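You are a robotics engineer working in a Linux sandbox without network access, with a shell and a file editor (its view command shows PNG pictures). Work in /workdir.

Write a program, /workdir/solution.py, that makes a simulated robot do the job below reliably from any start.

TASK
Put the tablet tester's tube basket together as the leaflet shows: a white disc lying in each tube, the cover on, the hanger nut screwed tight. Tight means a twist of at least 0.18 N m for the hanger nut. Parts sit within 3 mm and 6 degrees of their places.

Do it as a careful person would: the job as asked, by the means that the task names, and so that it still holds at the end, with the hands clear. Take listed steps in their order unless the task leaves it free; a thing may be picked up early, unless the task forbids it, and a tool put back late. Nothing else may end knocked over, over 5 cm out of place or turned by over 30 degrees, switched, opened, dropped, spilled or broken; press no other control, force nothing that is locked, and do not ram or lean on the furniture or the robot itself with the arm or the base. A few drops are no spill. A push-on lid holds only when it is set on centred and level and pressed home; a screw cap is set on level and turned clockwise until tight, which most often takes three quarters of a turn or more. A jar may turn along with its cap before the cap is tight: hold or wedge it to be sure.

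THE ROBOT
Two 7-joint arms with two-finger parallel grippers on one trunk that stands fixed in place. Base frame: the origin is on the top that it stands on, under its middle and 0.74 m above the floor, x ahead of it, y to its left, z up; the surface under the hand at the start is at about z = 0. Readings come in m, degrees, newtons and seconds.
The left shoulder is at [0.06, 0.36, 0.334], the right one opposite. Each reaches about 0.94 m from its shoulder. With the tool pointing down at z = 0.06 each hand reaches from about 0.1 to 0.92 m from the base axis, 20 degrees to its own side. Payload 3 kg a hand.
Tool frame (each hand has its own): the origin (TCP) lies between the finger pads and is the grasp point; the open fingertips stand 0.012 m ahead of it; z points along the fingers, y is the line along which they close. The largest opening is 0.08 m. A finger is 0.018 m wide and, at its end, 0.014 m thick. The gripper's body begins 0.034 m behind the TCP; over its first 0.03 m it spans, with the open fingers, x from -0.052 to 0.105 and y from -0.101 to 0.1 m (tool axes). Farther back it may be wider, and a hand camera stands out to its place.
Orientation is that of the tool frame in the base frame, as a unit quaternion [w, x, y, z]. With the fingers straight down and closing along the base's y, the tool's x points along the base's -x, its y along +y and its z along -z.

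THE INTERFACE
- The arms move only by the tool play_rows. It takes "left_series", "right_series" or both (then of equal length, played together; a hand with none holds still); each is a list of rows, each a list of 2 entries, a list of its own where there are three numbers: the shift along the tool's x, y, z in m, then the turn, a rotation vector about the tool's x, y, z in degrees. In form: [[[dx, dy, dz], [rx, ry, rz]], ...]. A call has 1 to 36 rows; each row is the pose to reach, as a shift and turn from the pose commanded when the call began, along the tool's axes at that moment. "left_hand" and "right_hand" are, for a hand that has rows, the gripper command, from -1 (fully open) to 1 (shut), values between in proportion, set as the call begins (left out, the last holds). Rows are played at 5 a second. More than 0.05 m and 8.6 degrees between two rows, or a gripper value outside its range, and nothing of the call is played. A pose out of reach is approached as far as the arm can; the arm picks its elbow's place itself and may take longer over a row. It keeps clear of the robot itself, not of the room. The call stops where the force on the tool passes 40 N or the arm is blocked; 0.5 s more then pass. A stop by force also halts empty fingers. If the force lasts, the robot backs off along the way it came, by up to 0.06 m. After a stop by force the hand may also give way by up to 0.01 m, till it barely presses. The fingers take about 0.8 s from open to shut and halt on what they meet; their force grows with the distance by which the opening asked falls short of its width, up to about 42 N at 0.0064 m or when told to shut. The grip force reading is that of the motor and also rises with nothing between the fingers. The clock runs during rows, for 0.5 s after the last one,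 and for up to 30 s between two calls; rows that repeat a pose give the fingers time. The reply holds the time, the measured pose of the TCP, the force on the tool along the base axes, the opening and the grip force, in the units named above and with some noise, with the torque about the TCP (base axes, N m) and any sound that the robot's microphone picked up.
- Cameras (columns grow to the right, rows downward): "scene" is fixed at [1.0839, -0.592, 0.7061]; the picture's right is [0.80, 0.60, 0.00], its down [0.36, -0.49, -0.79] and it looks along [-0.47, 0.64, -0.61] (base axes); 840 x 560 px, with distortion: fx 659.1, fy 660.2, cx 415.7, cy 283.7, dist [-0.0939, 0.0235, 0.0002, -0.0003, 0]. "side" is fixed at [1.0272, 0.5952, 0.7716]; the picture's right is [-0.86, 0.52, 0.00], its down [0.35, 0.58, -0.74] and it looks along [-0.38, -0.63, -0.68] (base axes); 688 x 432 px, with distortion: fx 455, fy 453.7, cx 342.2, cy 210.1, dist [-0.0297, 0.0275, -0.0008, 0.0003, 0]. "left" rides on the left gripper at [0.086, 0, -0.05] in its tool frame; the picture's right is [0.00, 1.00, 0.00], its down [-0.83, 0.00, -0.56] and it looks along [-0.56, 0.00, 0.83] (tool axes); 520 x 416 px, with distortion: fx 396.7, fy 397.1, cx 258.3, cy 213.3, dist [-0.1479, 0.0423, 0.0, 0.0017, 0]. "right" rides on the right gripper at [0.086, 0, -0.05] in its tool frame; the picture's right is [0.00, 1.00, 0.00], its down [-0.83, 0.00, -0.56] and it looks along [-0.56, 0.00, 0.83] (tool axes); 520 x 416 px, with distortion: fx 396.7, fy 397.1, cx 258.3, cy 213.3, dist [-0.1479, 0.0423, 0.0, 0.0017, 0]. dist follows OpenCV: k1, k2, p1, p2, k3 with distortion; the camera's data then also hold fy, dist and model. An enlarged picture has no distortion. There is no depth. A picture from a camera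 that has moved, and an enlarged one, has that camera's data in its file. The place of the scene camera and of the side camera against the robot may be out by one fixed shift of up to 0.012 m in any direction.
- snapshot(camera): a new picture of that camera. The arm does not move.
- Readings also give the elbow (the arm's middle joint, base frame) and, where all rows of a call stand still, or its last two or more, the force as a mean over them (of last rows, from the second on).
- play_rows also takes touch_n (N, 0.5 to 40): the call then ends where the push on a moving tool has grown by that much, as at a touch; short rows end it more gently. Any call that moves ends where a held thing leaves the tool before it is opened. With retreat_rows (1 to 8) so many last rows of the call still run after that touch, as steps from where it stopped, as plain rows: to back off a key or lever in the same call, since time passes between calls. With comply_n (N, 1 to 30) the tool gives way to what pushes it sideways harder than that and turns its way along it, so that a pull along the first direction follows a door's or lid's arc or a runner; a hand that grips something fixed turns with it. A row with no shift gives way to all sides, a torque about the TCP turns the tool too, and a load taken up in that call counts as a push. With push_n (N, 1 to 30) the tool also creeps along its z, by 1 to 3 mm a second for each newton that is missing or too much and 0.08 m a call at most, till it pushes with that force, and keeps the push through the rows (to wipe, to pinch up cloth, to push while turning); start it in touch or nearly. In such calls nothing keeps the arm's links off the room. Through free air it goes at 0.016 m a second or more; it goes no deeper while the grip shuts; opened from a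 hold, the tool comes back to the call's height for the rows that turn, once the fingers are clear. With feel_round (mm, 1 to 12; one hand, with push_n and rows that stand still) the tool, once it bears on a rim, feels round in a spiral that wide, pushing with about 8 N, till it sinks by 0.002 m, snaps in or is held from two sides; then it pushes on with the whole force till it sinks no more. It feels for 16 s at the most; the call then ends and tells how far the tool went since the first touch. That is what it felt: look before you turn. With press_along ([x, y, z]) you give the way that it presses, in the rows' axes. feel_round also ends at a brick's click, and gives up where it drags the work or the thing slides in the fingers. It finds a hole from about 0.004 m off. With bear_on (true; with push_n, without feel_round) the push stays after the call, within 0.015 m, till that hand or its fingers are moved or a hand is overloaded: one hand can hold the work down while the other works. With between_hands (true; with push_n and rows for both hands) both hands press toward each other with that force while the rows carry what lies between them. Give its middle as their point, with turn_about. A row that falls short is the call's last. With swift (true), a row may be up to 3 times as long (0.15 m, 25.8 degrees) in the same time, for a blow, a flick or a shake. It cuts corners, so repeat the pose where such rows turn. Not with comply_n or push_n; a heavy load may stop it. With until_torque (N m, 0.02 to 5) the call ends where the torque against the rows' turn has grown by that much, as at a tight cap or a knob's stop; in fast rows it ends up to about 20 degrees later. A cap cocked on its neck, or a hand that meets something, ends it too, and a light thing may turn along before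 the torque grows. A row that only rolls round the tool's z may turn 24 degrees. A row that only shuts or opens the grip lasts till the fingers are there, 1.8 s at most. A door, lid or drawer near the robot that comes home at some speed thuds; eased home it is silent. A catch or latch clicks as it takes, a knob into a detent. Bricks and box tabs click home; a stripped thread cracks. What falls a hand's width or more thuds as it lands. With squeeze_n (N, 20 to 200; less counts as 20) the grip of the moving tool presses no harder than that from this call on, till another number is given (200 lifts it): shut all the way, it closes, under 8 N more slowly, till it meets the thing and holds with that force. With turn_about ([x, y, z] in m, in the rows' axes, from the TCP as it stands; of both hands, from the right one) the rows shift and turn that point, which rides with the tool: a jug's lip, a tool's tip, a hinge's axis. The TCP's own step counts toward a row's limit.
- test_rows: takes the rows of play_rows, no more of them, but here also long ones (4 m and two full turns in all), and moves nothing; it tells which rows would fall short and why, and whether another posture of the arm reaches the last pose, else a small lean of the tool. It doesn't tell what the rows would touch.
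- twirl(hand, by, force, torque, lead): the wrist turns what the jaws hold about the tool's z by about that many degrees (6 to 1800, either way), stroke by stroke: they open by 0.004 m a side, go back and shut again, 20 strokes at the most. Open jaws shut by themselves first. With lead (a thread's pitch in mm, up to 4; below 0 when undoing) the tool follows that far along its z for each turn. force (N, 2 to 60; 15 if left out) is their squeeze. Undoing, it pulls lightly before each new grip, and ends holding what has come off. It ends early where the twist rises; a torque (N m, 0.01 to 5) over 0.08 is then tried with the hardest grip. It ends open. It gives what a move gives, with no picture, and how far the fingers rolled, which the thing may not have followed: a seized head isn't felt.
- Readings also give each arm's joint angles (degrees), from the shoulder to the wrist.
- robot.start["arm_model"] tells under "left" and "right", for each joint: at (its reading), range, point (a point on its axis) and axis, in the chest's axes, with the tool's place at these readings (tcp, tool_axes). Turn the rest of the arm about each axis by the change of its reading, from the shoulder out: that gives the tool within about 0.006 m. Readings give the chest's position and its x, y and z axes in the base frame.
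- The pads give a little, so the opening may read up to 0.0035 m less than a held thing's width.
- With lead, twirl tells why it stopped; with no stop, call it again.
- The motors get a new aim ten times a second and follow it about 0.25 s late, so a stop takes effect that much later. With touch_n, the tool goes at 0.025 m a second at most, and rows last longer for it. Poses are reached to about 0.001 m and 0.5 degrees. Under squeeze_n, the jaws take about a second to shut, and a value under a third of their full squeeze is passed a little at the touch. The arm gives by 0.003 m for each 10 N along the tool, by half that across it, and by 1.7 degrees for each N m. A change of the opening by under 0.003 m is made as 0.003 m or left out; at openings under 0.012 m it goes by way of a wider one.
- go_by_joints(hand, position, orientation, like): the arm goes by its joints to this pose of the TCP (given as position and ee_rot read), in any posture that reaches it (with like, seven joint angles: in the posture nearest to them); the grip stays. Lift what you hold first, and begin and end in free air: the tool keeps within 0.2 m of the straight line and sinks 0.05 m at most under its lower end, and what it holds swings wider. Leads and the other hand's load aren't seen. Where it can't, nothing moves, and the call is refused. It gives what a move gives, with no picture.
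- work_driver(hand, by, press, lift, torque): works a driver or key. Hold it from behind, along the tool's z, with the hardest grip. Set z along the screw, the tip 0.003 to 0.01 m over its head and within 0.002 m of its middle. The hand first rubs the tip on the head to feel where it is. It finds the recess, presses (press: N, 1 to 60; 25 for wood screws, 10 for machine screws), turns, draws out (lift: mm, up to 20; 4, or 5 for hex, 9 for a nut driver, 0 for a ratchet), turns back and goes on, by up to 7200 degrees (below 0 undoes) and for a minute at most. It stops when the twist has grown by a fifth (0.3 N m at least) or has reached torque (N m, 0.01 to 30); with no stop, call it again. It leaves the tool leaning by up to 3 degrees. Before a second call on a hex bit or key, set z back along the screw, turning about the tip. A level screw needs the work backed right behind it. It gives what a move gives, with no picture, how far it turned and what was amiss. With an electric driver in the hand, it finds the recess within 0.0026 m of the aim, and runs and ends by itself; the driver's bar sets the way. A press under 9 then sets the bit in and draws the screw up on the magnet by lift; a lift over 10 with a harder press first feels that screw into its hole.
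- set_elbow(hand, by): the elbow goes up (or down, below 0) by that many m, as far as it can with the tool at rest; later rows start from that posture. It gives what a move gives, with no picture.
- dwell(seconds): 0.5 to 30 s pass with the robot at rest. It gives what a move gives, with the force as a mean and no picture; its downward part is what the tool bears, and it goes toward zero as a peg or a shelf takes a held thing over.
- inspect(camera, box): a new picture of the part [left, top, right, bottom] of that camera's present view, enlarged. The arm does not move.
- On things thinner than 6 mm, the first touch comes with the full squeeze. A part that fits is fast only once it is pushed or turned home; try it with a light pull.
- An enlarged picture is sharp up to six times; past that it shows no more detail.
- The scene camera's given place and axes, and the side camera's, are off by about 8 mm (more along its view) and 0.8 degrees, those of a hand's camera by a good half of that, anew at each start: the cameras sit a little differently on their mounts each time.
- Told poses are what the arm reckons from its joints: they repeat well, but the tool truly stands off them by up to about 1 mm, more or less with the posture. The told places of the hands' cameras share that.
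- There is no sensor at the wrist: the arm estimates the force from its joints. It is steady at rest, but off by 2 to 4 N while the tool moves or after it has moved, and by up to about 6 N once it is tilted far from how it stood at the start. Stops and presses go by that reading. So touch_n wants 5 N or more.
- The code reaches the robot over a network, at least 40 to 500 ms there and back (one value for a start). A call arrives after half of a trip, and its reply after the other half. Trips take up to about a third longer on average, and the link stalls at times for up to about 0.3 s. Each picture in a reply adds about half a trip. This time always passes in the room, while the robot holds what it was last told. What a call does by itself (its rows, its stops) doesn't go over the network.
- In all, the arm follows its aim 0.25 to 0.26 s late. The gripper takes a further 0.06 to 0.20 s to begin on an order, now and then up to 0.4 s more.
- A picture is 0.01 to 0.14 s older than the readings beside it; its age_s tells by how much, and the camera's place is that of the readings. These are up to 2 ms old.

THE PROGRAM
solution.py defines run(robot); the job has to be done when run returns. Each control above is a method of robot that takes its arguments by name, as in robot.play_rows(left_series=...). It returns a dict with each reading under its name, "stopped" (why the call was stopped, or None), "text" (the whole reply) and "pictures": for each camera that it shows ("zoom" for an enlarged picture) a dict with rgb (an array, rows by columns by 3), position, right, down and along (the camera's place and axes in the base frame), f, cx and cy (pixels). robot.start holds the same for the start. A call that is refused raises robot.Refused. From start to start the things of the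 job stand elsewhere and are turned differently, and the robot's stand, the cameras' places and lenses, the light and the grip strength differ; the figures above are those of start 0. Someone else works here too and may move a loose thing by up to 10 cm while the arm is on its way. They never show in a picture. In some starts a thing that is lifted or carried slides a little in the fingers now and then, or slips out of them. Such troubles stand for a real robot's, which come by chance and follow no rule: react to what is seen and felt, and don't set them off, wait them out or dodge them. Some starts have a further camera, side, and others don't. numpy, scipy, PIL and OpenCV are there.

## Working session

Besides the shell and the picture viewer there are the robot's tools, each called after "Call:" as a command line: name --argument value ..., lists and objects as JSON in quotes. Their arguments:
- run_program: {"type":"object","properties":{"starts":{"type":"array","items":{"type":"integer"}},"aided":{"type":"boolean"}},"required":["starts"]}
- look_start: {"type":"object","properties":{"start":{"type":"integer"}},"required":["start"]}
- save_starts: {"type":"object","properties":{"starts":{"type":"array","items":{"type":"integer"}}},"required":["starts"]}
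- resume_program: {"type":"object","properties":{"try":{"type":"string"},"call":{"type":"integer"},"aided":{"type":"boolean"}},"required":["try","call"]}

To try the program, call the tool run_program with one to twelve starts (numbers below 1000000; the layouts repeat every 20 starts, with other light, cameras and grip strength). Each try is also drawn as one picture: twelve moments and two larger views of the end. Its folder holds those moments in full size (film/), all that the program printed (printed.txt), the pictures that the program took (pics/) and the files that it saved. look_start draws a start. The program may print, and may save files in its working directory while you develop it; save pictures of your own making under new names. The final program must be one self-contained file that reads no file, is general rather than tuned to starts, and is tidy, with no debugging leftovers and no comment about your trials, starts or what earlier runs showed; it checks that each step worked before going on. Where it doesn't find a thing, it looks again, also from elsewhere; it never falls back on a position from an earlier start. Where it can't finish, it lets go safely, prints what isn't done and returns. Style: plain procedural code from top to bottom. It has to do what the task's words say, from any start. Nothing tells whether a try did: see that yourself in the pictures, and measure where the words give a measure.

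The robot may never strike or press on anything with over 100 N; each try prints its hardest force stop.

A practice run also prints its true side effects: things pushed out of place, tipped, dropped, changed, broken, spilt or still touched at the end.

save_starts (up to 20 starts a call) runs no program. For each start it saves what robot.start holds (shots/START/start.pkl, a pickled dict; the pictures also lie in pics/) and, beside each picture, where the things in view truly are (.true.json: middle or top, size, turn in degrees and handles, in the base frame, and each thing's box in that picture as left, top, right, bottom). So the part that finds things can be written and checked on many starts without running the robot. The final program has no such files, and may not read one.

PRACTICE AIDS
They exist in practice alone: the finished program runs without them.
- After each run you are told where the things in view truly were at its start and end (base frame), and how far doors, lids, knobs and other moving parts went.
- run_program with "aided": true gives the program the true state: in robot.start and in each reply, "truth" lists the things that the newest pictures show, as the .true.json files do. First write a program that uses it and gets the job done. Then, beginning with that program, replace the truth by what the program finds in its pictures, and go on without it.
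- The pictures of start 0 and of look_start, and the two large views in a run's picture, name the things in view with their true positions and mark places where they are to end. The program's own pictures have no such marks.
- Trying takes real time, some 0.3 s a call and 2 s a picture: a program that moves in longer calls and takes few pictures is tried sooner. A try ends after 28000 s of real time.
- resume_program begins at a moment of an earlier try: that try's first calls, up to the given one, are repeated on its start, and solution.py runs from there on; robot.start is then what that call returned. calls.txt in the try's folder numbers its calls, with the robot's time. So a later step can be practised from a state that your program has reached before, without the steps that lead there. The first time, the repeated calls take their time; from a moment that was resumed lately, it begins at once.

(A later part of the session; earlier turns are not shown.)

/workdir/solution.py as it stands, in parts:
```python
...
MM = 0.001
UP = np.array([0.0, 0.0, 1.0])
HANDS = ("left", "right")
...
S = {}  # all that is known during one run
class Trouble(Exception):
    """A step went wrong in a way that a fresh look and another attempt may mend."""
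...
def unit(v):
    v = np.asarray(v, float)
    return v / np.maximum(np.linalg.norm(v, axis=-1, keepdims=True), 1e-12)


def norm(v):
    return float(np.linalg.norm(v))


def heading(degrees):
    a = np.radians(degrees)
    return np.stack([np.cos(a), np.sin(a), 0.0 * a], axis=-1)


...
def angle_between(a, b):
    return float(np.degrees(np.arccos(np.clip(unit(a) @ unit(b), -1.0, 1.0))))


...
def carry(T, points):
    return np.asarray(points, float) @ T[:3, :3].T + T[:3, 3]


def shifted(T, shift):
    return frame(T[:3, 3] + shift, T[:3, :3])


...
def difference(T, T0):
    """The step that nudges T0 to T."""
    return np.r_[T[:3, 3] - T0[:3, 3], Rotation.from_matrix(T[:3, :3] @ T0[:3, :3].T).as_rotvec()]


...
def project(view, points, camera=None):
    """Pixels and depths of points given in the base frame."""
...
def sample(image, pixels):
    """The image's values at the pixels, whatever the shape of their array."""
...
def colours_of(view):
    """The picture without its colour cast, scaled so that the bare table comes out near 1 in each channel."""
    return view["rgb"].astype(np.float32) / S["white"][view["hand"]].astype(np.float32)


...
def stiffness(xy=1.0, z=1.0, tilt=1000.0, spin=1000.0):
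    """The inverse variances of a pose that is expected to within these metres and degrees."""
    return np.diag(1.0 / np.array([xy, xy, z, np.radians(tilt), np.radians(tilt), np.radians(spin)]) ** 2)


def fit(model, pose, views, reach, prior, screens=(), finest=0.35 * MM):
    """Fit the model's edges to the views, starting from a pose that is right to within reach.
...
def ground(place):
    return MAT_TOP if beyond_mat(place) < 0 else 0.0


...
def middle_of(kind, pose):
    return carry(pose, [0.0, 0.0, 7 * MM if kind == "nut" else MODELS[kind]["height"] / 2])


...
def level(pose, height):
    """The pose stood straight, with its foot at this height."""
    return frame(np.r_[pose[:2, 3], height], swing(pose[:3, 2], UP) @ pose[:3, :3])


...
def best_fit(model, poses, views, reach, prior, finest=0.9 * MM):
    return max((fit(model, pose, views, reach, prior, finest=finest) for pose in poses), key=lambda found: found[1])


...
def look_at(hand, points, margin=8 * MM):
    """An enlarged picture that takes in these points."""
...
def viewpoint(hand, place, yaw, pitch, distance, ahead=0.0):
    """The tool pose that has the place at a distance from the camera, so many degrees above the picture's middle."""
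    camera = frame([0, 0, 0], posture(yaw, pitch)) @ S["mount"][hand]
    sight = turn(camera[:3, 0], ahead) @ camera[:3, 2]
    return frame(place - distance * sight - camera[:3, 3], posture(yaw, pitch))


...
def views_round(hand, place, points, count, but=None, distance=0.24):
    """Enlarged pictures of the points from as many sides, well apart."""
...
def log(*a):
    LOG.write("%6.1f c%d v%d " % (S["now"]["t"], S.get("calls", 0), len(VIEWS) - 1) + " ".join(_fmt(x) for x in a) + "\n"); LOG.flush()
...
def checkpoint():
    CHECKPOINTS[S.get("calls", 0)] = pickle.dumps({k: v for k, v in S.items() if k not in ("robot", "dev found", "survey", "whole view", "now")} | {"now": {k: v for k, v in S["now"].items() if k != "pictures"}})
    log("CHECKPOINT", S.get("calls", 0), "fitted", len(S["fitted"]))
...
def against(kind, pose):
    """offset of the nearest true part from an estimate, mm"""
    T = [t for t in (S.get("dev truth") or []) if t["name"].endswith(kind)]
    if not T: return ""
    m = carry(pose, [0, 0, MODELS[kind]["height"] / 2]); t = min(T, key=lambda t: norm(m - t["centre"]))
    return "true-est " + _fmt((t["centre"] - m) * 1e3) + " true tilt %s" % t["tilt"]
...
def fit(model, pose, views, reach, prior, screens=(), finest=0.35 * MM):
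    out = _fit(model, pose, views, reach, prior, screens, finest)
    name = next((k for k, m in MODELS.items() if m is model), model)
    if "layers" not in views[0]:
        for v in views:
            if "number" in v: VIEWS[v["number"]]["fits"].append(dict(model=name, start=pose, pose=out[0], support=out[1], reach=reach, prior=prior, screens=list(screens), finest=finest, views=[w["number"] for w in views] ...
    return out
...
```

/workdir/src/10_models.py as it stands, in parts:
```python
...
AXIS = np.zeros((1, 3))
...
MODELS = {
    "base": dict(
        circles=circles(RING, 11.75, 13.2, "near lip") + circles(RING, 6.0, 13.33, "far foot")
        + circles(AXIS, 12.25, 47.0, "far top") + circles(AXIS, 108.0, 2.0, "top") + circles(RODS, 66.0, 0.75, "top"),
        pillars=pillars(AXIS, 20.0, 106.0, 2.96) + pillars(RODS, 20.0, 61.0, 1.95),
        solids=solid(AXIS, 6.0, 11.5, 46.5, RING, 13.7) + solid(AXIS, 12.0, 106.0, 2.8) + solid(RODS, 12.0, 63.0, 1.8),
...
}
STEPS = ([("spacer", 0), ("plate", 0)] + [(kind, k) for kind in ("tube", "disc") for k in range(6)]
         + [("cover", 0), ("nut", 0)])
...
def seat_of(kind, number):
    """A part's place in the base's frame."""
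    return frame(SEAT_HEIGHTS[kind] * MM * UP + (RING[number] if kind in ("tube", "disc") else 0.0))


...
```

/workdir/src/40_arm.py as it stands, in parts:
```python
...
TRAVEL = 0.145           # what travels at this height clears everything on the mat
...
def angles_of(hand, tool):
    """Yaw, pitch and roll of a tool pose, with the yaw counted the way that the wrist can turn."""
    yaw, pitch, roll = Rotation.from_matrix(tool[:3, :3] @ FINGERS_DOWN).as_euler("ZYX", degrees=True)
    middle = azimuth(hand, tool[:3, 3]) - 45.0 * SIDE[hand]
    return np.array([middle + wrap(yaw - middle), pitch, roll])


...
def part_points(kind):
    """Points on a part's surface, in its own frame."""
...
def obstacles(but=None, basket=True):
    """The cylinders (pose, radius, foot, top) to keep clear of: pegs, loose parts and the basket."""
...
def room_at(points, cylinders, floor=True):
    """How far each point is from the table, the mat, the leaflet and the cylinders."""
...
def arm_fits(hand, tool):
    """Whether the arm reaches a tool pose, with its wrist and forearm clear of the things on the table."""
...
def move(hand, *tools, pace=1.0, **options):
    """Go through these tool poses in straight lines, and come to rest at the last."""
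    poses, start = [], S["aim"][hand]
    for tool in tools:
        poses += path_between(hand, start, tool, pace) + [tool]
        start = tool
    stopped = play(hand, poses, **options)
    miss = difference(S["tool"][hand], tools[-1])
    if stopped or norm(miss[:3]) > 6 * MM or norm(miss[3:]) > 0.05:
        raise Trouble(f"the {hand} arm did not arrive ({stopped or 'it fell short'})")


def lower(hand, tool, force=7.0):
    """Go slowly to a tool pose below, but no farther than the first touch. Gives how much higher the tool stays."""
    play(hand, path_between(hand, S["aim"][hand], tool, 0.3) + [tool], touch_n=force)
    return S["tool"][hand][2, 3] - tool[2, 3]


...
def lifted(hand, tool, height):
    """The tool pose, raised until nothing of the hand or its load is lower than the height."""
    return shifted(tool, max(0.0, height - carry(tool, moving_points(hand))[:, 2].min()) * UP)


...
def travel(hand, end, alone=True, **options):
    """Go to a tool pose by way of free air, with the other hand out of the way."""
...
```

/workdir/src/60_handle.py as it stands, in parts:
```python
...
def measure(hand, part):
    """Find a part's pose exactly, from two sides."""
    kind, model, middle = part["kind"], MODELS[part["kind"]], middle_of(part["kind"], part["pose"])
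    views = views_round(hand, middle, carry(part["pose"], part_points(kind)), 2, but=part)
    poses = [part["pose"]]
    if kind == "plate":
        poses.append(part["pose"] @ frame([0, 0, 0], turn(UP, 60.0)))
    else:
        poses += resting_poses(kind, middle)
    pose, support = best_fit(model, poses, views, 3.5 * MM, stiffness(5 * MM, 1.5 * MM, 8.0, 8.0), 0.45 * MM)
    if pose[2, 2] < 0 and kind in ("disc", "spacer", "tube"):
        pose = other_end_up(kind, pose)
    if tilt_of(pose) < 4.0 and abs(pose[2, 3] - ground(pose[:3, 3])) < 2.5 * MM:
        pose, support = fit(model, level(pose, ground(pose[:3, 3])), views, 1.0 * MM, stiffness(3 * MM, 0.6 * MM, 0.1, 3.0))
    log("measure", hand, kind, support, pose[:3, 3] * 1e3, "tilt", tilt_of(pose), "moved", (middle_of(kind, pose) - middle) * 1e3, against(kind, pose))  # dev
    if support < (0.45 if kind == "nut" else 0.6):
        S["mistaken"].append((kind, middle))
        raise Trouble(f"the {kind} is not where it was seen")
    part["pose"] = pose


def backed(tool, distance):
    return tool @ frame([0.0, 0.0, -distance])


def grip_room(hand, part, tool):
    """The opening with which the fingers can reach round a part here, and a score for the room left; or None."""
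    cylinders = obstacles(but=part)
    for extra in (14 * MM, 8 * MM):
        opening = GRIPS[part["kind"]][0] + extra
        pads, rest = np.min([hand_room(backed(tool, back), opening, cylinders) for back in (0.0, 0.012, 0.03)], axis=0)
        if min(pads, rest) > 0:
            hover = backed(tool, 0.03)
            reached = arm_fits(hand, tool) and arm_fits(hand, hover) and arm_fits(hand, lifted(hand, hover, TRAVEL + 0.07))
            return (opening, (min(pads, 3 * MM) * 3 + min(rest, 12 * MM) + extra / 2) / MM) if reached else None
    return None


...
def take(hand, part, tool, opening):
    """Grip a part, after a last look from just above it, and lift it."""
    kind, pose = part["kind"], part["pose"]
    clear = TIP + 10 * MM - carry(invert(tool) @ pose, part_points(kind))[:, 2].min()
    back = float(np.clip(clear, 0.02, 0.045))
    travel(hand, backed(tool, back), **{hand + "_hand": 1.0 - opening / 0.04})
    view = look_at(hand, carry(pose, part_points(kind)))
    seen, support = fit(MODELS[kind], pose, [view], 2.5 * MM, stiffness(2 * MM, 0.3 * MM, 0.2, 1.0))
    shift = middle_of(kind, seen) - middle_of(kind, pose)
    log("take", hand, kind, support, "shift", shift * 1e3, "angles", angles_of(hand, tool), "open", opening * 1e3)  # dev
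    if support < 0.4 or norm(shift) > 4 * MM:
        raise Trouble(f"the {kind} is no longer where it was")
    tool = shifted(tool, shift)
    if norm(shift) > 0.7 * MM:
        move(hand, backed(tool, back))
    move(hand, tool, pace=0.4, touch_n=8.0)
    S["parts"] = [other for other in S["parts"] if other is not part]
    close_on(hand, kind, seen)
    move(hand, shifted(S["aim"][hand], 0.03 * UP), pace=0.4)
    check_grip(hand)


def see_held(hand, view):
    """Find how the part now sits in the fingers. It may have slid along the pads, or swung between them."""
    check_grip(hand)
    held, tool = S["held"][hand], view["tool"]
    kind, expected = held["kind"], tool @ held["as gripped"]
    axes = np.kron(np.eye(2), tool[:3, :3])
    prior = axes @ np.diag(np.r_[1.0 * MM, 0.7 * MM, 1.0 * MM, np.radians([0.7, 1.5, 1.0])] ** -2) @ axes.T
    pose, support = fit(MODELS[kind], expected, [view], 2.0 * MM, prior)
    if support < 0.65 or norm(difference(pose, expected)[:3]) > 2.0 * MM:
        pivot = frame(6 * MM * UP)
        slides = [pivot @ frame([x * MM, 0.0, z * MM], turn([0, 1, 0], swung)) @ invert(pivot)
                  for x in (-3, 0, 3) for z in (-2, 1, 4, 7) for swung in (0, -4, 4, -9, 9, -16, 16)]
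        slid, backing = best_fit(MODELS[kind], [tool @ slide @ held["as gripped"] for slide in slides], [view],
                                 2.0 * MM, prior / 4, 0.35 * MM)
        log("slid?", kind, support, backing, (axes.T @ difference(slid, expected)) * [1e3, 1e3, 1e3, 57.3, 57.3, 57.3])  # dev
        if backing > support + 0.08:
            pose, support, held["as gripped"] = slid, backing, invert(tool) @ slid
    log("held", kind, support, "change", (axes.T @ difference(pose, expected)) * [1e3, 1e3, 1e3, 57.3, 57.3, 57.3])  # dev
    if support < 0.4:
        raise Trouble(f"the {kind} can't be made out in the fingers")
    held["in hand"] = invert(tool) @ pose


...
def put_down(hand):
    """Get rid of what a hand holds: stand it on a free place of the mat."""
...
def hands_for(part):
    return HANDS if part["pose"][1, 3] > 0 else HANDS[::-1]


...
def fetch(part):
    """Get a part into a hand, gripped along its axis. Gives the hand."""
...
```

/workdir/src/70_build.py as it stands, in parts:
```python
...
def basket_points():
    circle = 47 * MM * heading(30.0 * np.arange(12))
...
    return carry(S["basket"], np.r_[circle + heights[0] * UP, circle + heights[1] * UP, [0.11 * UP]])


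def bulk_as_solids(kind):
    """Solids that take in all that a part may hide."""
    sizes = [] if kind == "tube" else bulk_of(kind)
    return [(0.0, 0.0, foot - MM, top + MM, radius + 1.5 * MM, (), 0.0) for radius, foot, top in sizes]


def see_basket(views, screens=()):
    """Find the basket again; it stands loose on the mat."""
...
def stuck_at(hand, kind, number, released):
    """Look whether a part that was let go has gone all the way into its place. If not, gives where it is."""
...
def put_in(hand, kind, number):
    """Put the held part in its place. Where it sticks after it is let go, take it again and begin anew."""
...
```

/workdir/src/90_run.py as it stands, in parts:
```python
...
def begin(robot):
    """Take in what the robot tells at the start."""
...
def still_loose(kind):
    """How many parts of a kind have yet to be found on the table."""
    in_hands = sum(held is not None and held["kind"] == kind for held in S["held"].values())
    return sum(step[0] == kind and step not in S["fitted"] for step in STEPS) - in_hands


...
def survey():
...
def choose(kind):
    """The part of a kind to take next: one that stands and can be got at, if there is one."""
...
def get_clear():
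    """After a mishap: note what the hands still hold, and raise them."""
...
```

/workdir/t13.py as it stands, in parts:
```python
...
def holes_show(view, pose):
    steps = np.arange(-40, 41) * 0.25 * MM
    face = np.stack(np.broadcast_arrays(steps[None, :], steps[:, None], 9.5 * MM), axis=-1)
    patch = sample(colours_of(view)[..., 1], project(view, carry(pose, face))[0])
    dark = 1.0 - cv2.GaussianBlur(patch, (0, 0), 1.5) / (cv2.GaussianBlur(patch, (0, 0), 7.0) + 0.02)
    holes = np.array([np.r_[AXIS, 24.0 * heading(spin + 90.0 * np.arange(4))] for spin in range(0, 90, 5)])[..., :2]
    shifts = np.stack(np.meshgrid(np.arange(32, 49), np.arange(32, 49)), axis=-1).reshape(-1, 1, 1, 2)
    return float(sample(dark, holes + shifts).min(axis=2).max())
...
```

```bash
cd /workdir && cat src/70_build.py src/90_run.py src/dev_tail.py build.py; cat t13.py
```

```text
# ---------------------------------------------------------------- putting the basket together

# The heights of a part's foot over the base's at which its aim is checked on the way down.
CHECK_HEIGHTS = {"spacer": (128, 112), "plate": (128, 112), "tube": (128, 90, 60), "disc": (128, 88),
                 "cover": (128, 112), "nut": (128, 112)}


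def basket_points():
    circle = 47 * MM * heading(30.0 * np.arange(12))
    heights = (0.05, 0.085) if has("tube") else (0.005, 0.055) if has("plate") else (0.005, 0.015)
    return carry(S["basket"], np.r_[circle + heights[0] * UP, circle + heights[1] * UP, [0.11 * UP]])


def bulk_as_solids(kind):
    """Solids that take in all that a part may hide."""
    sizes = [] if kind == "tube" else bulk_of(kind)
    return [(0.0, 0.0, foot - MM, top + MM, radius + 1.5 * MM, (), 0.0) for radius, foot, top in sizes]


def see_basket(views, screens=()):
    """Find the basket again; it stands loose on the mat."""
    start = level(S["basket"], S["basket"][2, 3])
    pose, support = fit(basket_model(), start, views, 2.5 * MM, stiffness(3 * MM, 0.5 * MM, 0.1, 2.0), screens)
    log("basket", support, "change", difference(pose, start) * [1e3, 1e3, 1e3, 57.3, 57.3, 57.3])  # dev
    if support < 0.35:
        raise Trouble("the basket is not where it was")
    S["basket"] = pose


def see_seat(kind, number, view, screens):
    """Where the part has to enter. The plate and the tubes have some play, so their own edges decide."""
    host = {"tube": ("plate", 0), "disc": ("tube", number)}.get(kind)
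    if host is None:
        return S["basket"] @ seat_of(kind, number)
    start = S["basket"] @ seat_of(*host)
    model = MODELS[host[0]]
    if kind == "disc":
        model = dict(model, circles=model["circles"][:2], pillars=[])
    pose, support = fit(model, start, [view], 0.9 * MM, stiffness(0.7 * MM, 0.1 * MM, 0.05, 1.0), screens)
    log("seat", support, "change", difference(pose, start) * [1e3, 1e3, 1e3, 57.3, 57.3, 57.3])  # dev
    return (pose if support > 0.3 else start) @ invert(seat_of(*host)) @ seat_of(kind, number)


def basket_cylinders():
    """What the fingers have to keep clear of inside the basket."""
    found = [(S["basket"], 5 * MM, 0.0, 107 * MM)] + [(S["basket"] @ frame(rod), 3 * MM, 0.0, 66 * MM) for rod in RODS]
    return found + [(S["basket"] @ seat_of(kind, number), *size) for kind, number in S["fitted"] for size in bulk_of(kind)]


def tool_over(seat, in_hand, spin, rise):
    """The tool pose that has the held part so far over its seat, with the tool turned by spin against the seat."""
    straight = swing(in_hand[:3, 2], -UP)
    rotation = seat[:3, :3] @ posture(spin) @ straight
    return frame(carry(seat, rise * UP) - rotation @ in_hand[:3, 3], rotation)


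def spin_for_plate(in_hand, near):
    """The tool's turn against the seat, nearest to this one, at which the plate's small holes are over the rods."""
    return near - wrap(bearing((tool_over(np.eye(4), in_hand, near, 0.0) @ in_hand)[:3, 0]), 120.0)


def lowest_rise(hand, seat, spin, cylinders):
    """How far over its seat the part is when the hand can go no lower, or None where it can't get near."""
    held = S["held"][hand]
    opening = GRIPS[held["kind"]][0] + 7 * MM
    least = {"spacer": 20.0, "disc": 70.0}.get(held["kind"], 0.0)
    for rise in (least + np.arange(0.0, 14.0, 0.5)) * MM:
        if min(hand_room(tool_over(seat, held["in hand"], spin, rise), opening, cylinders)) > 0:
            return rise
    return None


def plan_entry(hand, kind, number):
    """The turn of the tool that lets the part be taken lowest."""
    seat, in_hand = S["basket"] @ seat_of(kind, number), S["held"][hand]["in hand"]
    cylinders, options = basket_cylinders() + obstacles(basket=False), []
    spins = [spin_for_plate(in_hand, near) for near in (0, 120, 240)] if kind == "plate" else range(0, 360, 15)
    for spin in spins:
        tools = [tool_over(seat, in_hand, spin, (height - SEAT_HEIGHTS[kind]) * MM) for height in (140.0, 85.0)]
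        rise = lowest_rise(hand, seat, spin, cylinders) if all(arm_fits(hand, tool) for tool in tools) else None
        if rise is not None:
            pads = hand_room(tool_over(seat, in_hand, spin, rise), GRIPS[kind][0] + 7 * MM, cylinders)[0]
            options.append((rise / MM + effort_to(hand, tools[0]) - min(pads, 4 * MM) / MM, spin))
    if not options:
        raise Trouble(f"the {hand} hand can't get over the basket")
    return min(options)[1]


def aim(hand, kind, number, spin, heights):
    """Bring the held part down to just over its entry, steering by the camera. Gives its seat and the tool's turn."""
    held, seat = S["held"][hand], None
    for stage, rise in enumerate((np.array(heights) - SEAT_HEIGHTS[kind]) * MM):
        if stage:
            move(hand, tool_over(seat, held["in hand"], spin, rise), pace=0.5, touch_n=8.0)
        for _ in range(3):
            view = look_at(hand, np.r_[basket_points(), held_points(hand)], 3 * MM)
            see_held(hand, view)
            screens = [(bulk_as_solids(kind), view["tool"] @ held["in hand"])]
            see_basket([view], screens)
            seat = see_seat(kind, number, view, screens)
            spin = spin_for_plate(held["in hand"], spin) if kind == "plate" else spin
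            tool = tool_over(seat, held["in hand"], spin, rise)
            miss = difference(view["tool"] @ held["in hand"], tool @ held["in hand"])
            log("aim", kind, number, rise * 1e3, "miss", miss * [1e3, 1e3, 1e3, 57.3, 57.3, 57.3], "yaw", angles_of(hand, tool)[0])  # dev
            move(hand, tool, pace=0.5)
            if norm(miss[:2]) < 1.5 * MM and norm(miss[3:]) < np.radians(1.5):
                break
    return seat, spin


def enter(hand, kind, number, spin, heights):
    """Lower the held part into its place, as far as the fingers can follow it. Where it catches, aim again."""
    for _ in range(4):
        seat, spin = aim(hand, kind, number, spin, heights)
        in_hand, rise = S["held"][hand]["in hand"], lowest_rise(hand, seat, spin, basket_cylinders())
        if rise is None:
            raise Trouble(f"the {kind} sits badly in the fingers")
        short = lower(hand, tool_over(seat, in_hand, spin, rise + 0.3 * MM))
        log("enter", kind, number, "rise", rise * 1e3, "short", short * 1e3, S["now"][hand + "_ft_force"])  # dev
        check_grip(hand)
        if short < (9.0 if kind == "nut" else 1.8) * MM:
            return
        heights = heights[-1:]
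        move(hand, tool_over(seat, in_hand, spin, (heights[0] - SEAT_HEIGHTS[kind]) * MM), pace=0.4)
    raise Trouble(f"the {kind} catches on its way in")


def whiteness(view, pose):
    """How light the picture is where the top of a disc would be."""
    spots = np.r_[4 * MM * heading(45.0 * np.arange(8)), 8 * MM * heading(22.5 * np.arange(16))] + 9.5 * MM * UP
    return float(np.median(sample(colours_of(view), project(view, carry(pose, spots))[0])[:, 0]))


def view_from_above(hand, place):
    """A picture of the basket from straight over a place."""
    yaw = angles_of(hand, S["aim"][hand])[0]
    for turned in (0, 30, -30, 60, -60, 90, -90, 135, -135, 180):
        tool = viewpoint(hand, place, yaw + turned, 18.0, 0.30, 16.0)
        if arm_fits(hand, tool):
            travel(hand, tool)
            view = look_at(hand, basket_points(), 3 * MM)
            see_basket([view])
            return view
    raise Trouble(f"the {hand} hand can't look into the tubes")


def stuck_at(hand, kind, number, released):
    """Look whether a part that was let go has gone all the way into its place. If not, gives where it is."""
    move(hand, lifted(hand, S["aim"][hand], TRAVEL))
    view = look_at(hand, np.r_[basket_points(), carry(released, part_points(kind))], 3 * MM)
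    see_basket([view], [(bulk_as_solids(kind), S["basket"] @ seat_of(kind, number))])
    seat = S["basket"] @ seat_of(kind, number)
    seat[:3, :3] = level(released, 0.0)[:3, :3]
    fall = max(released[2, 3] - seat[2, 3], 0.0)
    if kind == "disc":
        pose, support = fit(MODELS[kind], released, [view], 2.0 * MM, stiffness(1.0 * MM, 3 * MM, 3.0))
        log("at the mouth", support, whiteness(view, pose), difference(pose, released) * [1e3, 1e3, 1e3, 57.3, 57.3, 57.3])  # dev
        view = view_from_above(hand, seat[:3, 3])
        log("whiteness", number, [whiteness(view, S["basket"] @ seat_of("disc", k)) for k in range(6)])  # dev
        return None
    poses = [shifted(seat, rise * UP) for rise in np.arange(0.0, fall + 9 * MM, 4 * MM)]
    pose, support = best_fit(MODELS[kind], poses, [view], 2.0 * MM, stiffness(0.7 * MM, 2 * MM, 1.0, 1.5), 0.35 * MM)
    log("check", kind, number, support, difference(pose, seat) * [1e3, 1e3, 1e3, 57.3, 57.3, 57.3], against(kind, seat))  # dev
    if support < 0.4:
        raise Trouble(f"the {kind} is not in the basket")
    return pose if pose[2, 3] - seat[2, 3] > 2.5 * MM else None


def put_in(hand, kind, number):
    """Put the held part in its place. Where it sticks after it is let go, take it again and begin anew."""
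    spin, heights = plan_entry(hand, kind, number), CHECK_HEIGHTS[kind]
    over = lambda height: tool_over(S["basket"] @ seat_of(kind, number), S["held"][hand]["in hand"], spin,
                                    (height - SEAT_HEIGHTS[kind]) * MM)
    travel(hand, over(heights[0]))
    for _ in range(3):
        enter(hand, kind, number, spin, heights)
        if kind == "nut":
            checkpoint()  # dev
            return screw_tight(hand)
        tool, released = S["aim"][hand], S["tool"][hand] @ S["held"][hand]["in hand"]
        let_go(hand, 7 * MM)
        pose = stuck_at(hand, kind, number, released)
        if pose is None:
            return
        tool = shifted(tool, (pose[:3, 3] - released[:3, 3]) * [1, 1, 0] + max(pose[2, 3] - released[2, 3], -3 * MM) * UP)
        move(hand, shifted(tool, 0.03 * UP))
        lower(hand, tool)
        close_on(hand, kind, pose)
        heights = heights[-1:]
        move(hand, shifted(S["aim"][hand], (over(heights[0])[2, 3] - tool[2, 3]) * UP), pace=0.4)
    raise Trouble(f"the {kind} does not go home")


def screw_tight(hand):
    raise KeyError("nut")


# ---------------------------------------------------------------- the job

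SURVEY_SHIFTS = ((0.0, 0.0), (0.03, 0.07), (-0.02, -0.05), (0.02, 0.12))


def begin(robot):
    """Take in what the robot tells at the start."""
    start = robot.start
    S.clear()
    S.update(robot=robot, tool={}, arm={}, mount={}, white={}, pegs=[], parts=[], fitted=[], mistaken=[], calibrated=set(), surveys=0,
             held=dict.fromkeys(HANDS), mat=(frame([0.58, 0.0, MAT_TOP]), np.array([0.2, 0.5])),
             leaflet=frame([0.38, 0.0, 0.0]))
    S["mount error"], S["whole view"] = {hand: np.eye(4) for hand in HANDS}, {}
    note(start)
    chest = frame(start["chest position"], np.transpose(start["chest axes"]))
    for hand in HANDS:
        model = start["arm_model"][hand]
        tool = chest @ frame(model["tcp"], Rotation.from_matrix(np.transpose(model["tool_axes"])).as_matrix())
        S["arm"][hand] = dict(at=np.array(model["at"]), point=carry(chest, model["point"]), tool=tool,
                              axis=unit(model["axis"]) @ chest[:3, :3].T)
        picture = start["pictures"][hand]
        S["mount"][hand] = invert(frame(S["tool"][hand][:3, 3], tool[:3, :3])) @ frame(picture["position"], axes_of(picture))
        S["whole view"][hand] = make_view(hand, picture)
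    S["aim"] = dict(S["tool"])


def still_loose(kind):
    """How many parts of a kind have yet to be found on the table."""
    in_hands = sum(held is not None and held["kind"] == kind for held in S["held"].values())
    return sum(step[0] == kind and step not in S["fitted"] for step in STEPS) - in_hands


def locate_basket(views):
    """Find the basket in the survey's pictures, and make sure of it from close by."""
    for pose in find_basket(views):
        S["basket"] = pose
        hands = sorted(HANDS, key=lambda hand: S["tool"][hand][1, 3] * SIDE[hand])
        if len(S["calibrated"]) < 2:
            if all(hand in S["calibrated"] or calibrate(hand) for hand in hands):
                return
        else:
            hand = next((hand for hand in hands_for(dict(pose=pose)) if not S["held"][hand]))
            close = views_round(hand, carry(pose, 0.06 * UP), basket_points(), 2, distance=0.27)
            poses = [pose @ frame([0, 0, 0], turn(UP, spin)) for spin in (0.0, 60.0)]
            S["basket"], support = best_fit(basket_model(), poses, close, 4 * MM, stiffness(6 * MM, MM, 0.1, 4.0), 0.35 * MM)
            log("basket again", support, S["basket"][:3, 3] * 1e3)  # dev
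            if support > 0.45:
                return
    raise Trouble("the basket's base is not to be found")


def survey():
    """Find the furniture, the basket and the loose parts. While some are missing or doubtful, look from other places too."""
    views = []
    for _ in range(2):
        shift = SURVEY_SHIFTS[S["surveys"] % len(SURVEY_SHIFTS)]
        S["surveys"] += 1
        fresh = survey_views(shift)
        for hand in HANDS:
            S["white"].setdefault(hand, table_colour([view for view in fresh if view["hand"] == hand]))
        for view in fresh:
            colour_layers(view)
        if not views:
            if len(S["calibrated"]) < 2:
                find_furniture(fresh)
            locate_basket(fresh)
        views += fresh
        find_furniture(views)
        counts = {kind: still_loose(kind) for kind in SEAT_HEIGHTS}
        S["parts"], S["pegs"] = find_loose(views, counts)
        log("pegs", len(S["pegs"]))  # dev
        for part in S["parts"]:  # dev
            log("found", part["kind"], part["support"], part["pose"][:3, 3] * 1e3, tilt_of(part["pose"]), against(part["kind"], part["pose"]))  # dev
        if sum(part["support"] > 0.45 or part["kind"] == "nut" for part in S["parts"]) == sum(counts.values()):
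            break


def choose(kind):
    """The part of a kind to take next: one that stands and can be got at, if there is one."""
    parts = sorted([part for part in S["parts"] if part["kind"] == kind],
                   key=lambda part: (tilt_of(part["pose"]) > 20.0, -part["support"]))
    if not parts:
        raise Trouble(f"no {kind} is to be found")
    return next((part for part in parts if within_grasp(part)), parts[0])


def get_clear():
    """After a mishap: note what the hands still hold, and raise them."""
    for hand in HANDS:
        note(S["robot"].dwell(seconds=0.5))
        if S["held"][hand] and not grips(hand):
            S["held"][hand] = None
        if not S["held"][hand] and opening_of(hand) < 0.012:
            set_fingers(hand, 0.012)
        raised = lifted(hand, S["aim"][hand], TRAVEL)
        play(hand, path_between(hand, S["aim"][hand], raised, 0.4) + [raised])


def work():
    """Take the steps in their order. After a mishap, look at everything afresh and try the step again."""
    mishaps, fresh_look = 0, not S["parts"]
    while len(S["fitted"]) < len(STEPS) and mishaps < 6:
        kind, number = STEPS[len(S["fitted"])]
        try:
            checkpoint()  # dev
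            if mishaps:
                get_clear()
            if fresh_look:
                survey()
            hand = next((hand for hand in HANDS if S["held"][hand]), None)
            if hand and (mishaps > 1 or S["held"][hand]["kind"] != kind or angle_between(S["held"][hand]["in hand"][:3, 2], -UP) > 8.0):
                put_down(hand)
                hand = None
            put_in(hand or fetch(choose(kind)), kind, number)
            S["fitted"].append((kind, number))
            mishaps, fresh_look = 0, False
        except (Trouble, S["robot"].Refused) as trouble:
            print(f"At the {kind}: {trouble}.")
            log("TROUBLE", trouble)  # dev
            mishaps, fresh_look = mishaps + 1, True


def run(robot):
    begin(robot)
    work()


# ---- development aids
import pickle, traceback, time
LOG = open("log.txt", "w")
VIEWS = []
def _fmt(a):
    if isinstance(a, (float, np.floating)): return "%.2f" % a
    if isinstance(a, (np.ndarray, list, tuple)): return "[" + " ".join(_fmt(x) for x in a) + "]"
    return str(a)
def log(*a):
    LOG.write("%6.1f c%d v%d " % (S["now"]["t"], S.get("calls", 0), len(VIEWS) - 1) + " ".join(_fmt(x) for x in a) + "\n"); LOG.flush()
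CHECKPOINTS = {}
def checkpoint():
    CHECKPOINTS[S.get("calls", 0)] = pickle.dumps({k: v for k, v in S.items() if k not in ("robot", "dev found", "survey", "whole view", "now")} | {"now": {k: v for k, v in S["now"].items() if k != "pictures"}})
    log("CHECKPOINT", S.get("calls", 0), "fitted", len(S["fitted"]))
def restore(robot, run, call):
    d = pickle.load(open("/workdir/runs/%s/data.pkl" % run, "rb"))
    S.clear(); S.update(pickle.loads(d["checkpoints"][call])); S["robot"] = robot; S["whole view"] = d["state"]["whole view"]
def keep(view):
    d = {k: v for k, v in view.items() if k != "rgb"}
    d["png"] = cv2.imencode(".png", view["rgb"])[1].tobytes(); d["truth"] = S.get("dev truth"); d["read"] = {k: v for k, v in S["now"].items() if k.startswith(view["hand"])}; d["t"] = S["now"]["t"]; d["fits"] = []; d["call"] = S.get("calls", 0)
    view["number"] = len(VIEWS); VIEWS.append(d)
    return view
def against(kind, pose):
    """offset of the nearest true part from an estimate, mm"""
    T = [t for t in (S.get("dev truth") or []) if t["name"].endswith(kind)]
    if not T: return ""
    m = carry(pose, [0, 0, MODELS[kind]["height"] / 2]); t = min(T, key=lambda t: norm(m - t["centre"]))
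    return "true-est " + _fmt((t["centre"] - m) * 1e3) + " true tilt %s" % t["tilt"]
_fit = fit
def fit(model, pose, views, reach, prior, screens=(), finest=0.35 * MM):
    out = _fit(model, pose, views, reach, prior, screens, finest)
    name = next((k for k, m in MODELS.items() if m is model), model)
    if "layers" not in views[0]:
        for v in views:
            if "number" in v: VIEWS[v["number"]]["fits"].append(dict(model=name, start=pose, pose=out[0], support=out[1], reach=reach, prior=prior, screens=list(screens), finest=finest, views=[w["number"] for w in views]))
    return out
class _Counting:
    def __init__(self, robot): self._r = robot; self.start = robot.start; self.Refused = robot.Refused
    def __getattr__(self, name):
        f = getattr(self._r, name)
        def call(**k):
            r = f(**k); S["calls"] = S.get("calls", 0) + 1
            if r.get("truth") is not None: S["dev truth"] = r["truth"]
            if name not in ("snapshot", "inspect"):
                extra = [l for l in r["text"].split("\n") if not l.startswith(("t:", "left_", "right_", "chest", "left joints allow", "right joints allow"))]
                if extra: log("   reply", name, " / ".join(extra)[:600])
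            return r
        return call
_run = run
def run(robot):
    t0 = time.process_time()
    try: _run(_Counting(robot))
    except Exception: print(traceback.format_exc()[-250:]); log(traceback.format_exc())
    finally:
        log("cpu", time.process_time() - t0)
        pickle.dump(dict(views=VIEWS, checkpoints=CHECKPOINTS, truth=robot.start.get("truth"), state={k: v for k, v in S.items() if k not in ("robot", "now", "dev found", "survey")}), open("data.pkl", "wb"))
"""python3 build.py [final]: joins src/NN_*.py into solution.py"""
import glob,re,sys
src=''.join(open(f).read() for f in sorted(glob.glob('src/[0-9]*.py')))
if 'final' in sys.argv:
    src=''.join(l for l in src.splitlines(True) if not l.rstrip().endswith('# dev'))
    src=re.sub(r'return keep\((.*)\)\n',r'return \1\n',src)
else:
    src+=open('src/dev_tail.py').read()
    for f in sys.argv[1:]: src+='\n'+open(f).read()
compile(src,'solution.py','exec'); open('solution.py','w').write(src); print(len(src.splitlines()),'lines')
from dv import *
V,T=rundata('013_start25')
rim=dict(MODELS['tube'],circles=MODELS['tube']['circles'][:2],pillars=[])
for k,i in enumerate((42,49,56,63,70,77)):
    v=V[i]; B=[f for f in v['fits'] if not isinstance(f['model'],str)][0]['pose']; out=[]
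    for n in range(6):
        seat=B@seat_of('tube',n); r=[]
        for m in (MODELS['tube'],rim):
            p,s=best_fit(m,[shifted(seat,z*MM*UP) for z in (0,4,8)],[v],2*MM,stiffness(.7*MM,2*MM,1 if m is not rim else .1,1.5),.35*MM)
            r.append('%.2f/%+.1f'%(s,(p[2,3]-seat[2,3])*1e3))
        out.append(('*' if n<=k else ' ')+' '.join(r))
    print(' |'.join(out))
def holes_show(view, pose):
    steps = np.arange(-40, 41) * 0.25 * MM
    face = np.stack(np.broadcast_arrays(steps[None, :], steps[:, None], 9.5 * MM), axis=-1)
    patch = sample(colours_of(view)[..., 1], project(view, carry(pose, face))[0])
    dark = 1.0 - cv2.GaussianBlur(patch, (0, 0), 1.5) / (cv2.GaussianBlur(patch, (0, 0), 7.0) + 0.02)
    holes = np.array([np.r_[AXIS, 24.0 * heading(spin + 90.0 * np.arange(4))] for spin in range(0, 90, 5)])[..., :2]
    shifts = np.stack(np.meshgrid(np.arange(32, 49), np.arange(32, 49)), axis=-1).reshape(-1, 1, 1, 2)
    return float(sample(dark, holes + shifts).min(axis=2).max())
for i in (84,92,99,106):
    v=V[i]; B=[f for f in v['fits'] if not isinstance(f['model'],str)][0]['pose']
    print([round(holes_show(v,B@seat_of('disc',n)),2) for n in range(6)],'heights',[round(holes_show(v,shifted(B@seat_of('disc',(84,92,99,106).index(i)),z*MM*UP)),2) for z in (0,20,40,60,75)])
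```

```bash
cd /workdir && python3 build.py && OMP_NUM_THREADS=1 python3 t13.py && cat dv.py && cat lg.sh
```

```text
1795 lines
*0.75/-0.4 0.90/-0.4 | 0.20/+3.6 0.19/-0.0 | 0.31/+4.3 0.22/+7.4 | 0.35/-0.3 0.21/+8.0 | 0.30/+3.7 0.27/+4.1 | 0.28/+0.2 0.26/+0.3
*0.79/-0.2 0.96/-0.3 |*0.72/-0.1 0.95/-0.2 | 0.18/+4.1 0.19/+8.7 | 0.27/+3.9 0.15/+0.0 | 0.31/+7.7 0.30/+7.6 | 0.32/+4.2 0.27/+4.3
*0.92/-0.3 0.95/-0.4 |*0.71/-0.3 0.90/-0.2 |*0.70/-0.2 0.96/-0.2 | 0.18/+3.6 0.18/+3.8 | 0.31/+4.0 0.26/-0.7 | 0.31/+4.2 0.26/+7.7
*0.57/-0.3 0.79/-0.3 |*0.59/-0.1 0.86/-0.1 |*0.64/-0.0 0.91/-0.1 |*0.79/-0.1 0.94/-0.4 | 0.34/+3.8 0.31/+4.1 | 0.28/+4.0 0.18/+8.0
*0.68/-0.2 0.84/-0.2 |*0.43/+0.0 0.70/-0.0 |*0.64/+0.1 0.87/-0.0 |*0.65/-0.1 0.89/-0.1 |*0.75/-0.1 0.88/-0.2 | 0.35/+3.4 0.32/+8.0
*0.73/-0.2 0.92/-0.2 |*0.87/+0.3 0.96/+0.3 |*0.80/-0.2 0.92/-0.2 |*0.72/+0.1 0.92/+0.1 |*0.56/+0.0 0.77/+0.0 |*0.62/+0.1 0.80/+0.1
[0.49, 0.08, 0.04, 0.04, 0.07, 0.04] heights [0.49, 0.35, 0.08, 0.01, 0.04]
[0.24, 0.51, 0.07, 0.07, 0.04, 0.05] heights [0.51, 0.35, 0.09, 0.02, 0.08]
[0.08, 0.09, 0.44, 0.09, 0.06, 0.04] heights [0.44, 0.29, 0.09, 0.02, 0.03]
[0.09, 0.04, 0.04, 0.41, 0.04, 0.07] heights [0.41, 0.27, 0.06, 0.07, 0.07]
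"""dev helpers: D=rundata('006_start25') -> views with rgb, state loaded into S"""
from vis import *
import sys
globals().update(lib())
G['log']=lambda *a: None
def rundata(name):
    d=pickle.load(open(f'runs/{name}/data.pkl','rb'))
    for i,v in enumerate(d['views']): v['rgb']=cv2.imdecode(np.frombuffer(v['png'],np.uint8),1); v['number']=i
    S.clear(); S.update(d['state']); return d['views'],d['truth']
def model_of(f): return MODELS[f['model']] if isinstance(f['model'],str) else f['model']
def shown(v,scale=1,last=True):
    im=cv2.resize(v['rgb'][...,::-1].copy(),None,fx=scale,fy=scale,interpolation=cv2.INTER_CUBIC); best={}
    for f in v['fits']:
        k=f['model'] if isinstance(f['model'],str) else 'basket'
        if k not in best or last or f['support']>best[k]['support']: best[k]=f
    for (k,f),c in zip(best.items(),((0,0,255),(0,255,0),(255,0,255),(0,255,255))):
        p,t=edges_in_view(model_of(f),f['pose'],v,0.002,f['screens'])
        for u in project(v,carry(f['pose'],p))[0]: cv2.circle(im,tuple(int(round(a)) for a in (u+0.5)*scale-0.5),1,c,-1)
    cv2.putText(im,'v%d '%v['number']+' '.join('%s %.2f'%(k,f['support']) for k,f in best.items()),(3,14),0,0.5,(0,255,255),1)
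    return im
if __name__=='__main__':
    V,T=rundata(sys.argv[1]); ids=[int(a) for a in sys.argv[2:] if a.lstrip('-').isdigit()]
    raw='raw' in sys.argv
    mont([V[i]['rgb'][...,::-1].copy() if raw else shown(V[i],last='best' not in sys.argv) for i in ids],'v/a.png',min(len(ids),3 if len(ids)!=4 else 2) if 'small' not in sys.argv else 4,520 if 'small' not in sys.argv else 340)
#!/bin/bash
# lg.sh RUN pattern
grep -E "$2" runs/$1/log.txt | cut -c8-${3:-150}
```

```bash
cd /workdir && python3 - <<'EOF'
import re
def sub(path, old, new, count=1):
    s=open(path).read(); assert s.count(old)>=1, (path, old[:60]); open(path,'w').write(s.replace(old,new,count))
p='src/70_build.py'
s=open(p).read()
a=s.index('def whiteness'); b=s.index('def put_in')
s=s[:a]+'''def holes_show(view, pose):
    """How clearly the picture has the five dark holes of a disc in this pose."""
    steps = np.arange(-40, 41) * 0.25 * MM
    face = np.stack(np.broadcast_arrays(steps[None, :], steps[:, None], MODELS["disc"]["height"]), axis=-1)
    patch = sample(colours_of(view)[..., 1], project(view, carry(pose, face))[0])
    dark = 1.0 - cv2.GaussianBlur(patch, (0, 0), 1.5) / (cv2.GaussianBlur(patch, (0, 0), 7.0) + 0.02)
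    holes = np.array([np.r_[AXIS, 24.0 * heading(spin + 90.0 * np.arange(4))] for spin in range(0, 90, 5)])[..., :2]
    shifts = np.stack(np.meshgrid(np.arange(32, 49), np.arange(32, 49)), axis=-1).reshape(-1, 1, 1, 2)
    return float(sample(dark, holes + shifts).min(axis=2).max())


def view_from_above(hand, place, turned):
    """A picture of the basket from straight over a place, with the hand turned by about so much from how it is."""
    yaw = angles_of(hand, S["aim"][hand])[0] + turned
    for more in (0, 30, -30, 60, -60, 90, -90, 135, -135, 180):
        tool = viewpoint(hand, place, yaw + more, 18.0, 0.30, 16.0)
        if arm_fits(hand, tool):
            travel(hand, tool)
            return look_at(hand, basket_points(), 3 * MM)
    raise Trouble(f"the {hand} hand can't look into the tubes")


def disc_in_basket(hand, number):
    """Where a tube's disc is: at its bottom, in its mouth, or (None) not there."""
    for turned in (0.0, 50.0):
        view = view_from_above(hand, (S["basket"] @ seat_of("disc", number))[:3, 3], turned)
        see_basket([view])
        poses = [shifted(S["basket"] @ seat_of("disc", number), rise * MM * UP) for rise in (0, 66, 71, 76)]
        clearness = [holes_show(view, pose) for pose in poses]
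        log("holes", number, clearness)  # dev
        if max(clearness) > 0.2:
            return poses[int(np.argmax(clearness))]
    return None


def part_in_basket(hand, kind, number):
    """Where a part is in the basket: in its seat, caught somewhere above it, or (None) not there."""
    if kind == "disc":
        return disc_in_basket(hand, number)
    model = TUBE_MOUTH if kind == "tube" else MODELS[kind]
    rises = np.arange(0.0, {"spacer": 62.0, "plate": 26.0, "tube": 18.0}.get(kind, 14.0), 4.0) * MM
    for again in (False, True):
        seat = S["basket"] @ seat_of(kind, number)
        points = np.r_[basket_points(), carry(shifted(seat, rises[-1] * UP), part_points(kind))]
        if again:
            views = views_round(hand, carry(seat, MODELS[kind]["height"] * UP), points, 2)
        elif norm((S["aim"][hand] - seat)[:2, 3]) < 0.03:
            move(hand, lifted(hand, S["aim"][hand], TRAVEL + 0.02 * (kind == "nut")))
            views = [look_at(hand, points, 3 * MM)]
        else:
            continue
        for view in views:
            see_basket([view], [(bulk_as_solids(kind), seat)])
            seat = S["basket"] @ seat_of(kind, number)
            pose, support = best_fit(model, [shifted(seat, rise * UP) for rise in rises], [view], 2.0 * MM,
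                                     stiffness(0.7 * MM, 2 * MM, 0.1 if kind == "tube" else 1.0, 1.5), 0.35 * MM)
            log("check", kind, number, support, difference(pose, seat) * [1e3, 1e3, 1e3, 57.3, 57.3, 57.3], against(kind, seat))  # dev
            if support > 0.52:
                return pose
    return None


def is_home(kind, number, pose):
    return pose is not None and pose[2, 3] - (S["basket"] @ seat_of(kind, number))[2, 3] < 2.5 * MM


'''+s[b:]
s=s.replace('''        pose = stuck_at(hand, kind, number, released)
        if pose is None:
            return
''','''        pose = part_in_basket(hand, kind, number)
        if is_home(kind, number, pose):
            return
        if pose is None:
            raise Trouble(f"the {kind} is not in the basket")
''')
s=s.replace("        move(hand, shifted(tool, 0.03 * UP))\n        lower(hand, tool)","        travel(hand, shifted(tool, 0.03 * UP))\n        lower(hand, tool)")
s=s.replace('''    model = MODELS[host[0]]
    if kind == "disc":
        model = dict(model, circles=model["circles"][:2], pillars=[])
''','''    model = TUBE_MOUTH if kind == "disc" else MODELS["plate"]
''')
open(p,'w').write(s)
sub('src/10_models.py','STEPS = (','TUBE_MOUTH = dict(MODELS["tube"], circles=MODELS["tube"]["circles"][:2], pillars=[])\nSTEPS = (')
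p='src/60_handle.py'
sub(p,'''    log("measure", hand''','''    support = np.mean([fit(model, pose, [view], 0.8 * MM, stiffness(0.6 * MM, 0.4 * MM, 0.5, 1.0))[1] for view in views])
    log("measure", hand''')
sub(p,'''        pose, support = fit(model, level(pose, ground(pose[:3, 3])), views, 1.0 * MM, stiffness(3 * MM, 0.6 * MM, 0.1, 3.0))''','''        pose = fit(model, level(pose, ground(pose[:3, 3])), views, 1.0 * MM, stiffness(3 * MM, 0.6 * MM, 0.1, 3.0))[0]''')
sub(p,'''    pose, support = best_fit(model, poses, views, 3.5 * MM, stiffness(5 * MM, 1.5 * MM, 8.0, 8.0), 0.45 * MM)''','''    pose = best_fit(model, poses, views, 3.5 * MM, stiffness(5 * MM, 1.5 * MM, 8.0, 8.0), 0.45 * MM)[0]''')
sub(p,'if support < 0.65 or norm(difference(pose, expected)[:3])','if support < 0.75 or norm(difference(pose, expected)[:3])')
sub(p,'''def grip_room(hand, part, tool):''','''def in_sight(hand, tool, part):
    """Whether the camera has a free view of a part from a little above this grip."""
    eye, middle = (backed(tool, 0.025) @ S["mount"][hand])[:3, 3], middle_of(part["kind"], part["pose"])
    sight = np.linspace(middle + 0.012 * unit(eye - middle), eye, 24)
    return room_at(sight, obstacles(but=part), floor=False).min() > 8 * MM


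def grip_room(hand, part, tool):''')
sub(p,'''            return (opening, (min(pads, 3 * MM) * 3 + min(rest, 12 * MM) + extra / 2) / MM) if reached else None''','''            score = (min(pads, 3 * MM) * 3 + min(rest, 12 * MM) + extra / 2) / MM + 5.0 * in_sight(hand, tool, part)
            return (opening, score) if reached else None''')
sub(p,'''    if support < 0.4 or norm(shift) > 4 * MM:
        raise Trouble(f"the {kind} is no longer where it was")
''','''    if support < 0.4 or norm(shift) > 4 * MM:
        if in_sight(hand, tool, part):
            raise Trouble(f"the {kind} is no longer where it was")
        seen, shift = pose, np.zeros(3)
''')
sub('src/40_arm.py','''        raise Trouble(f"the {hand} arm did not arrive ({stopped or 'it fell short'})")''','''        raise Trouble(f"the {hand} arm {'was stopped' if stopped else 'fell short'} on its way")''')
p='src/90_run.py'
s=open(p).read()
a=s.index('def work():')
s=s[:a]+'''def take_stock(kind):
    """After a mishap a part may have gone into a place of the basket all the same."""
    hand = next(hand for hand in hands_for(dict(pose=S["basket"])) if not S["held"][hand])
    for step in STEPS:
        missing = sum(part["kind"] == kind and part["support"] > 0.5 for part in S["parts"]) < still_loose(kind)
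        if missing and step[0] == kind and step not in S["fitted"] and is_home(*step, part_in_basket(hand, *step)):
            S["fitted"].append(step)


def work():
    """Take the steps in their order. After a mishap, look at everything afresh and try the step again."""
    mishaps, fresh_look = 0, not S["parts"]
    while len(S["fitted"]) < len(STEPS) and mishaps < 6:
        kind, number = next(step for step in STEPS if step not in S["fitted"])
        try:
            checkpoint()  # dev
            if mishaps:
                get_clear()
            if fresh_look:
                survey()
            if mishaps and kind != "nut":
                take_stock(kind)
            if (kind, number) not in S["fitted"]:
                hand = next((hand for hand in HANDS if S["held"][hand]), None)
                if hand and (mishaps > 1 or S["held"][hand]["kind"] != kind
                             or angle_between(S["held"][hand]["in hand"][:3, 2], -UP) > 8.0):
                    put_down(hand)
                    hand = None
                put_in(hand or fetch(choose(kind)), kind, number)
                S["fitted"].append((kind, number))
            mishaps, fresh_look = 0, False
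        except (Trouble, S["robot"].Refused) as trouble:
            print(f"At the {kind}: {trouble}.")
            log("TROUBLE", trouble)  # dev
            mishaps, fresh_look = mishaps + 1, True


def run(robot):
    begin(robot)
    work()
'''
open(p,'w').write(s)
EOF
python3 build.py && python3 -m pyflakes solution.py 2>/dev/null | head
```

```text
1845 lines
```

Call:
run_program --starts '[45]' --aided true

```text
start 45: the program ran to its end; ended at 898 s after 551 calls; force stops 0; side effects: none; picture: runs/014_start45/film.png
truly, at the start (base frame, m): basket base middle [0.579, -0.011, 0.063], turned 7.0 degrees; basket spacer middle [0.656, 0.009, 0.027], turned -165.0 degrees; basket guide plate middle [0.684, 0.175, 0.019], turned 138.0 degrees; basket tube middle [0.703, -0.26, 0.048], turned 16.0 degrees; basket disc middle [0.598, 0.356, 0.014], turned -89.0 degrees; basket tube middle [0.664, -0.116, 0.048], turned 90.0 degrees; basket disc middle [0.646, 0.08, 0.014], turned -53.0 degrees; basket tube middle [0.461, -0.031, 0.048], turned -18.0 degrees; basket disc middle [0.72, 0.3, 0.014], turned 145.0 degrees; basket tube middle [0.462, -0.32, 0.048], turned 98.0 degrees; basket disc middle [0.63, 0.27, 0.014], turned -86.0 degrees; basket tube middle [0.564, -0.106, 0.048], turned -62.0 degrees; basket disc middle [0.503, 0.082, 0.014], turned 101.0 degrees; basket tube middle [0.704, 0.043, 0.048], turned -136.0 degrees; basket disc middle [0.488, 0.38, 0.014], turned -146.0 degrees; basket cover middle [0.464, 0.267, 0.016], turned 67.0 degrees
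truly, at the end (base frame, m): basket base middle [0.579, -0.011, 0.063], turned 8.0 degrees; basket spacer middle [0.579, -0.011, 0.04], turned -112.0 degrees; basket guide plate middle [0.579, -0.011, 0.068], turned 128.0 degrees; basket tube middle [0.598, -0.036, 0.054], turned 69.0 degrees; basket disc middle [0.56, 0.013, 0.02], turned -93.0 degrees; basket tube middle [0.61, -0.007, 0.054], turned 68.0 degrees; basket disc middle [0.591, 0.017, 0.02], turned -46.0 degrees; basket tube middle [0.591, 0.018, 0.054], turned 35.0 degrees; basket disc middle [0.568, -0.04, 0.02], turned 153.0 degrees; basket tube middle [0.549, -0.015, 0.054], turned 91.0 degrees; basket disc middle [0.611, -0.007, 0.02], turned -108.0 degrees; basket tube middle [0.56, 0.013, 0.054], turned -100.0 degrees; basket disc middle [0.548, -0.015, 0.02], turned 122.0 degrees; basket tube middle [0.568, -0.04, 0.054], turned -143.0 degrees; basket disc middle [0.488, 0.38, 0.014], turned -146.0 degrees; basket cover middle [0.686, -0.073, 0.016], turned 127.0 degrees
At the disc: no hand can get at the disc.
At the disc: no hand can get at the disc.
At the disc: no hand can get at the disc.
At the disc: no hand can get at the disc.
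At the disc: no hand can get at the disc.
At the disc: no hand can get at the disc.
```

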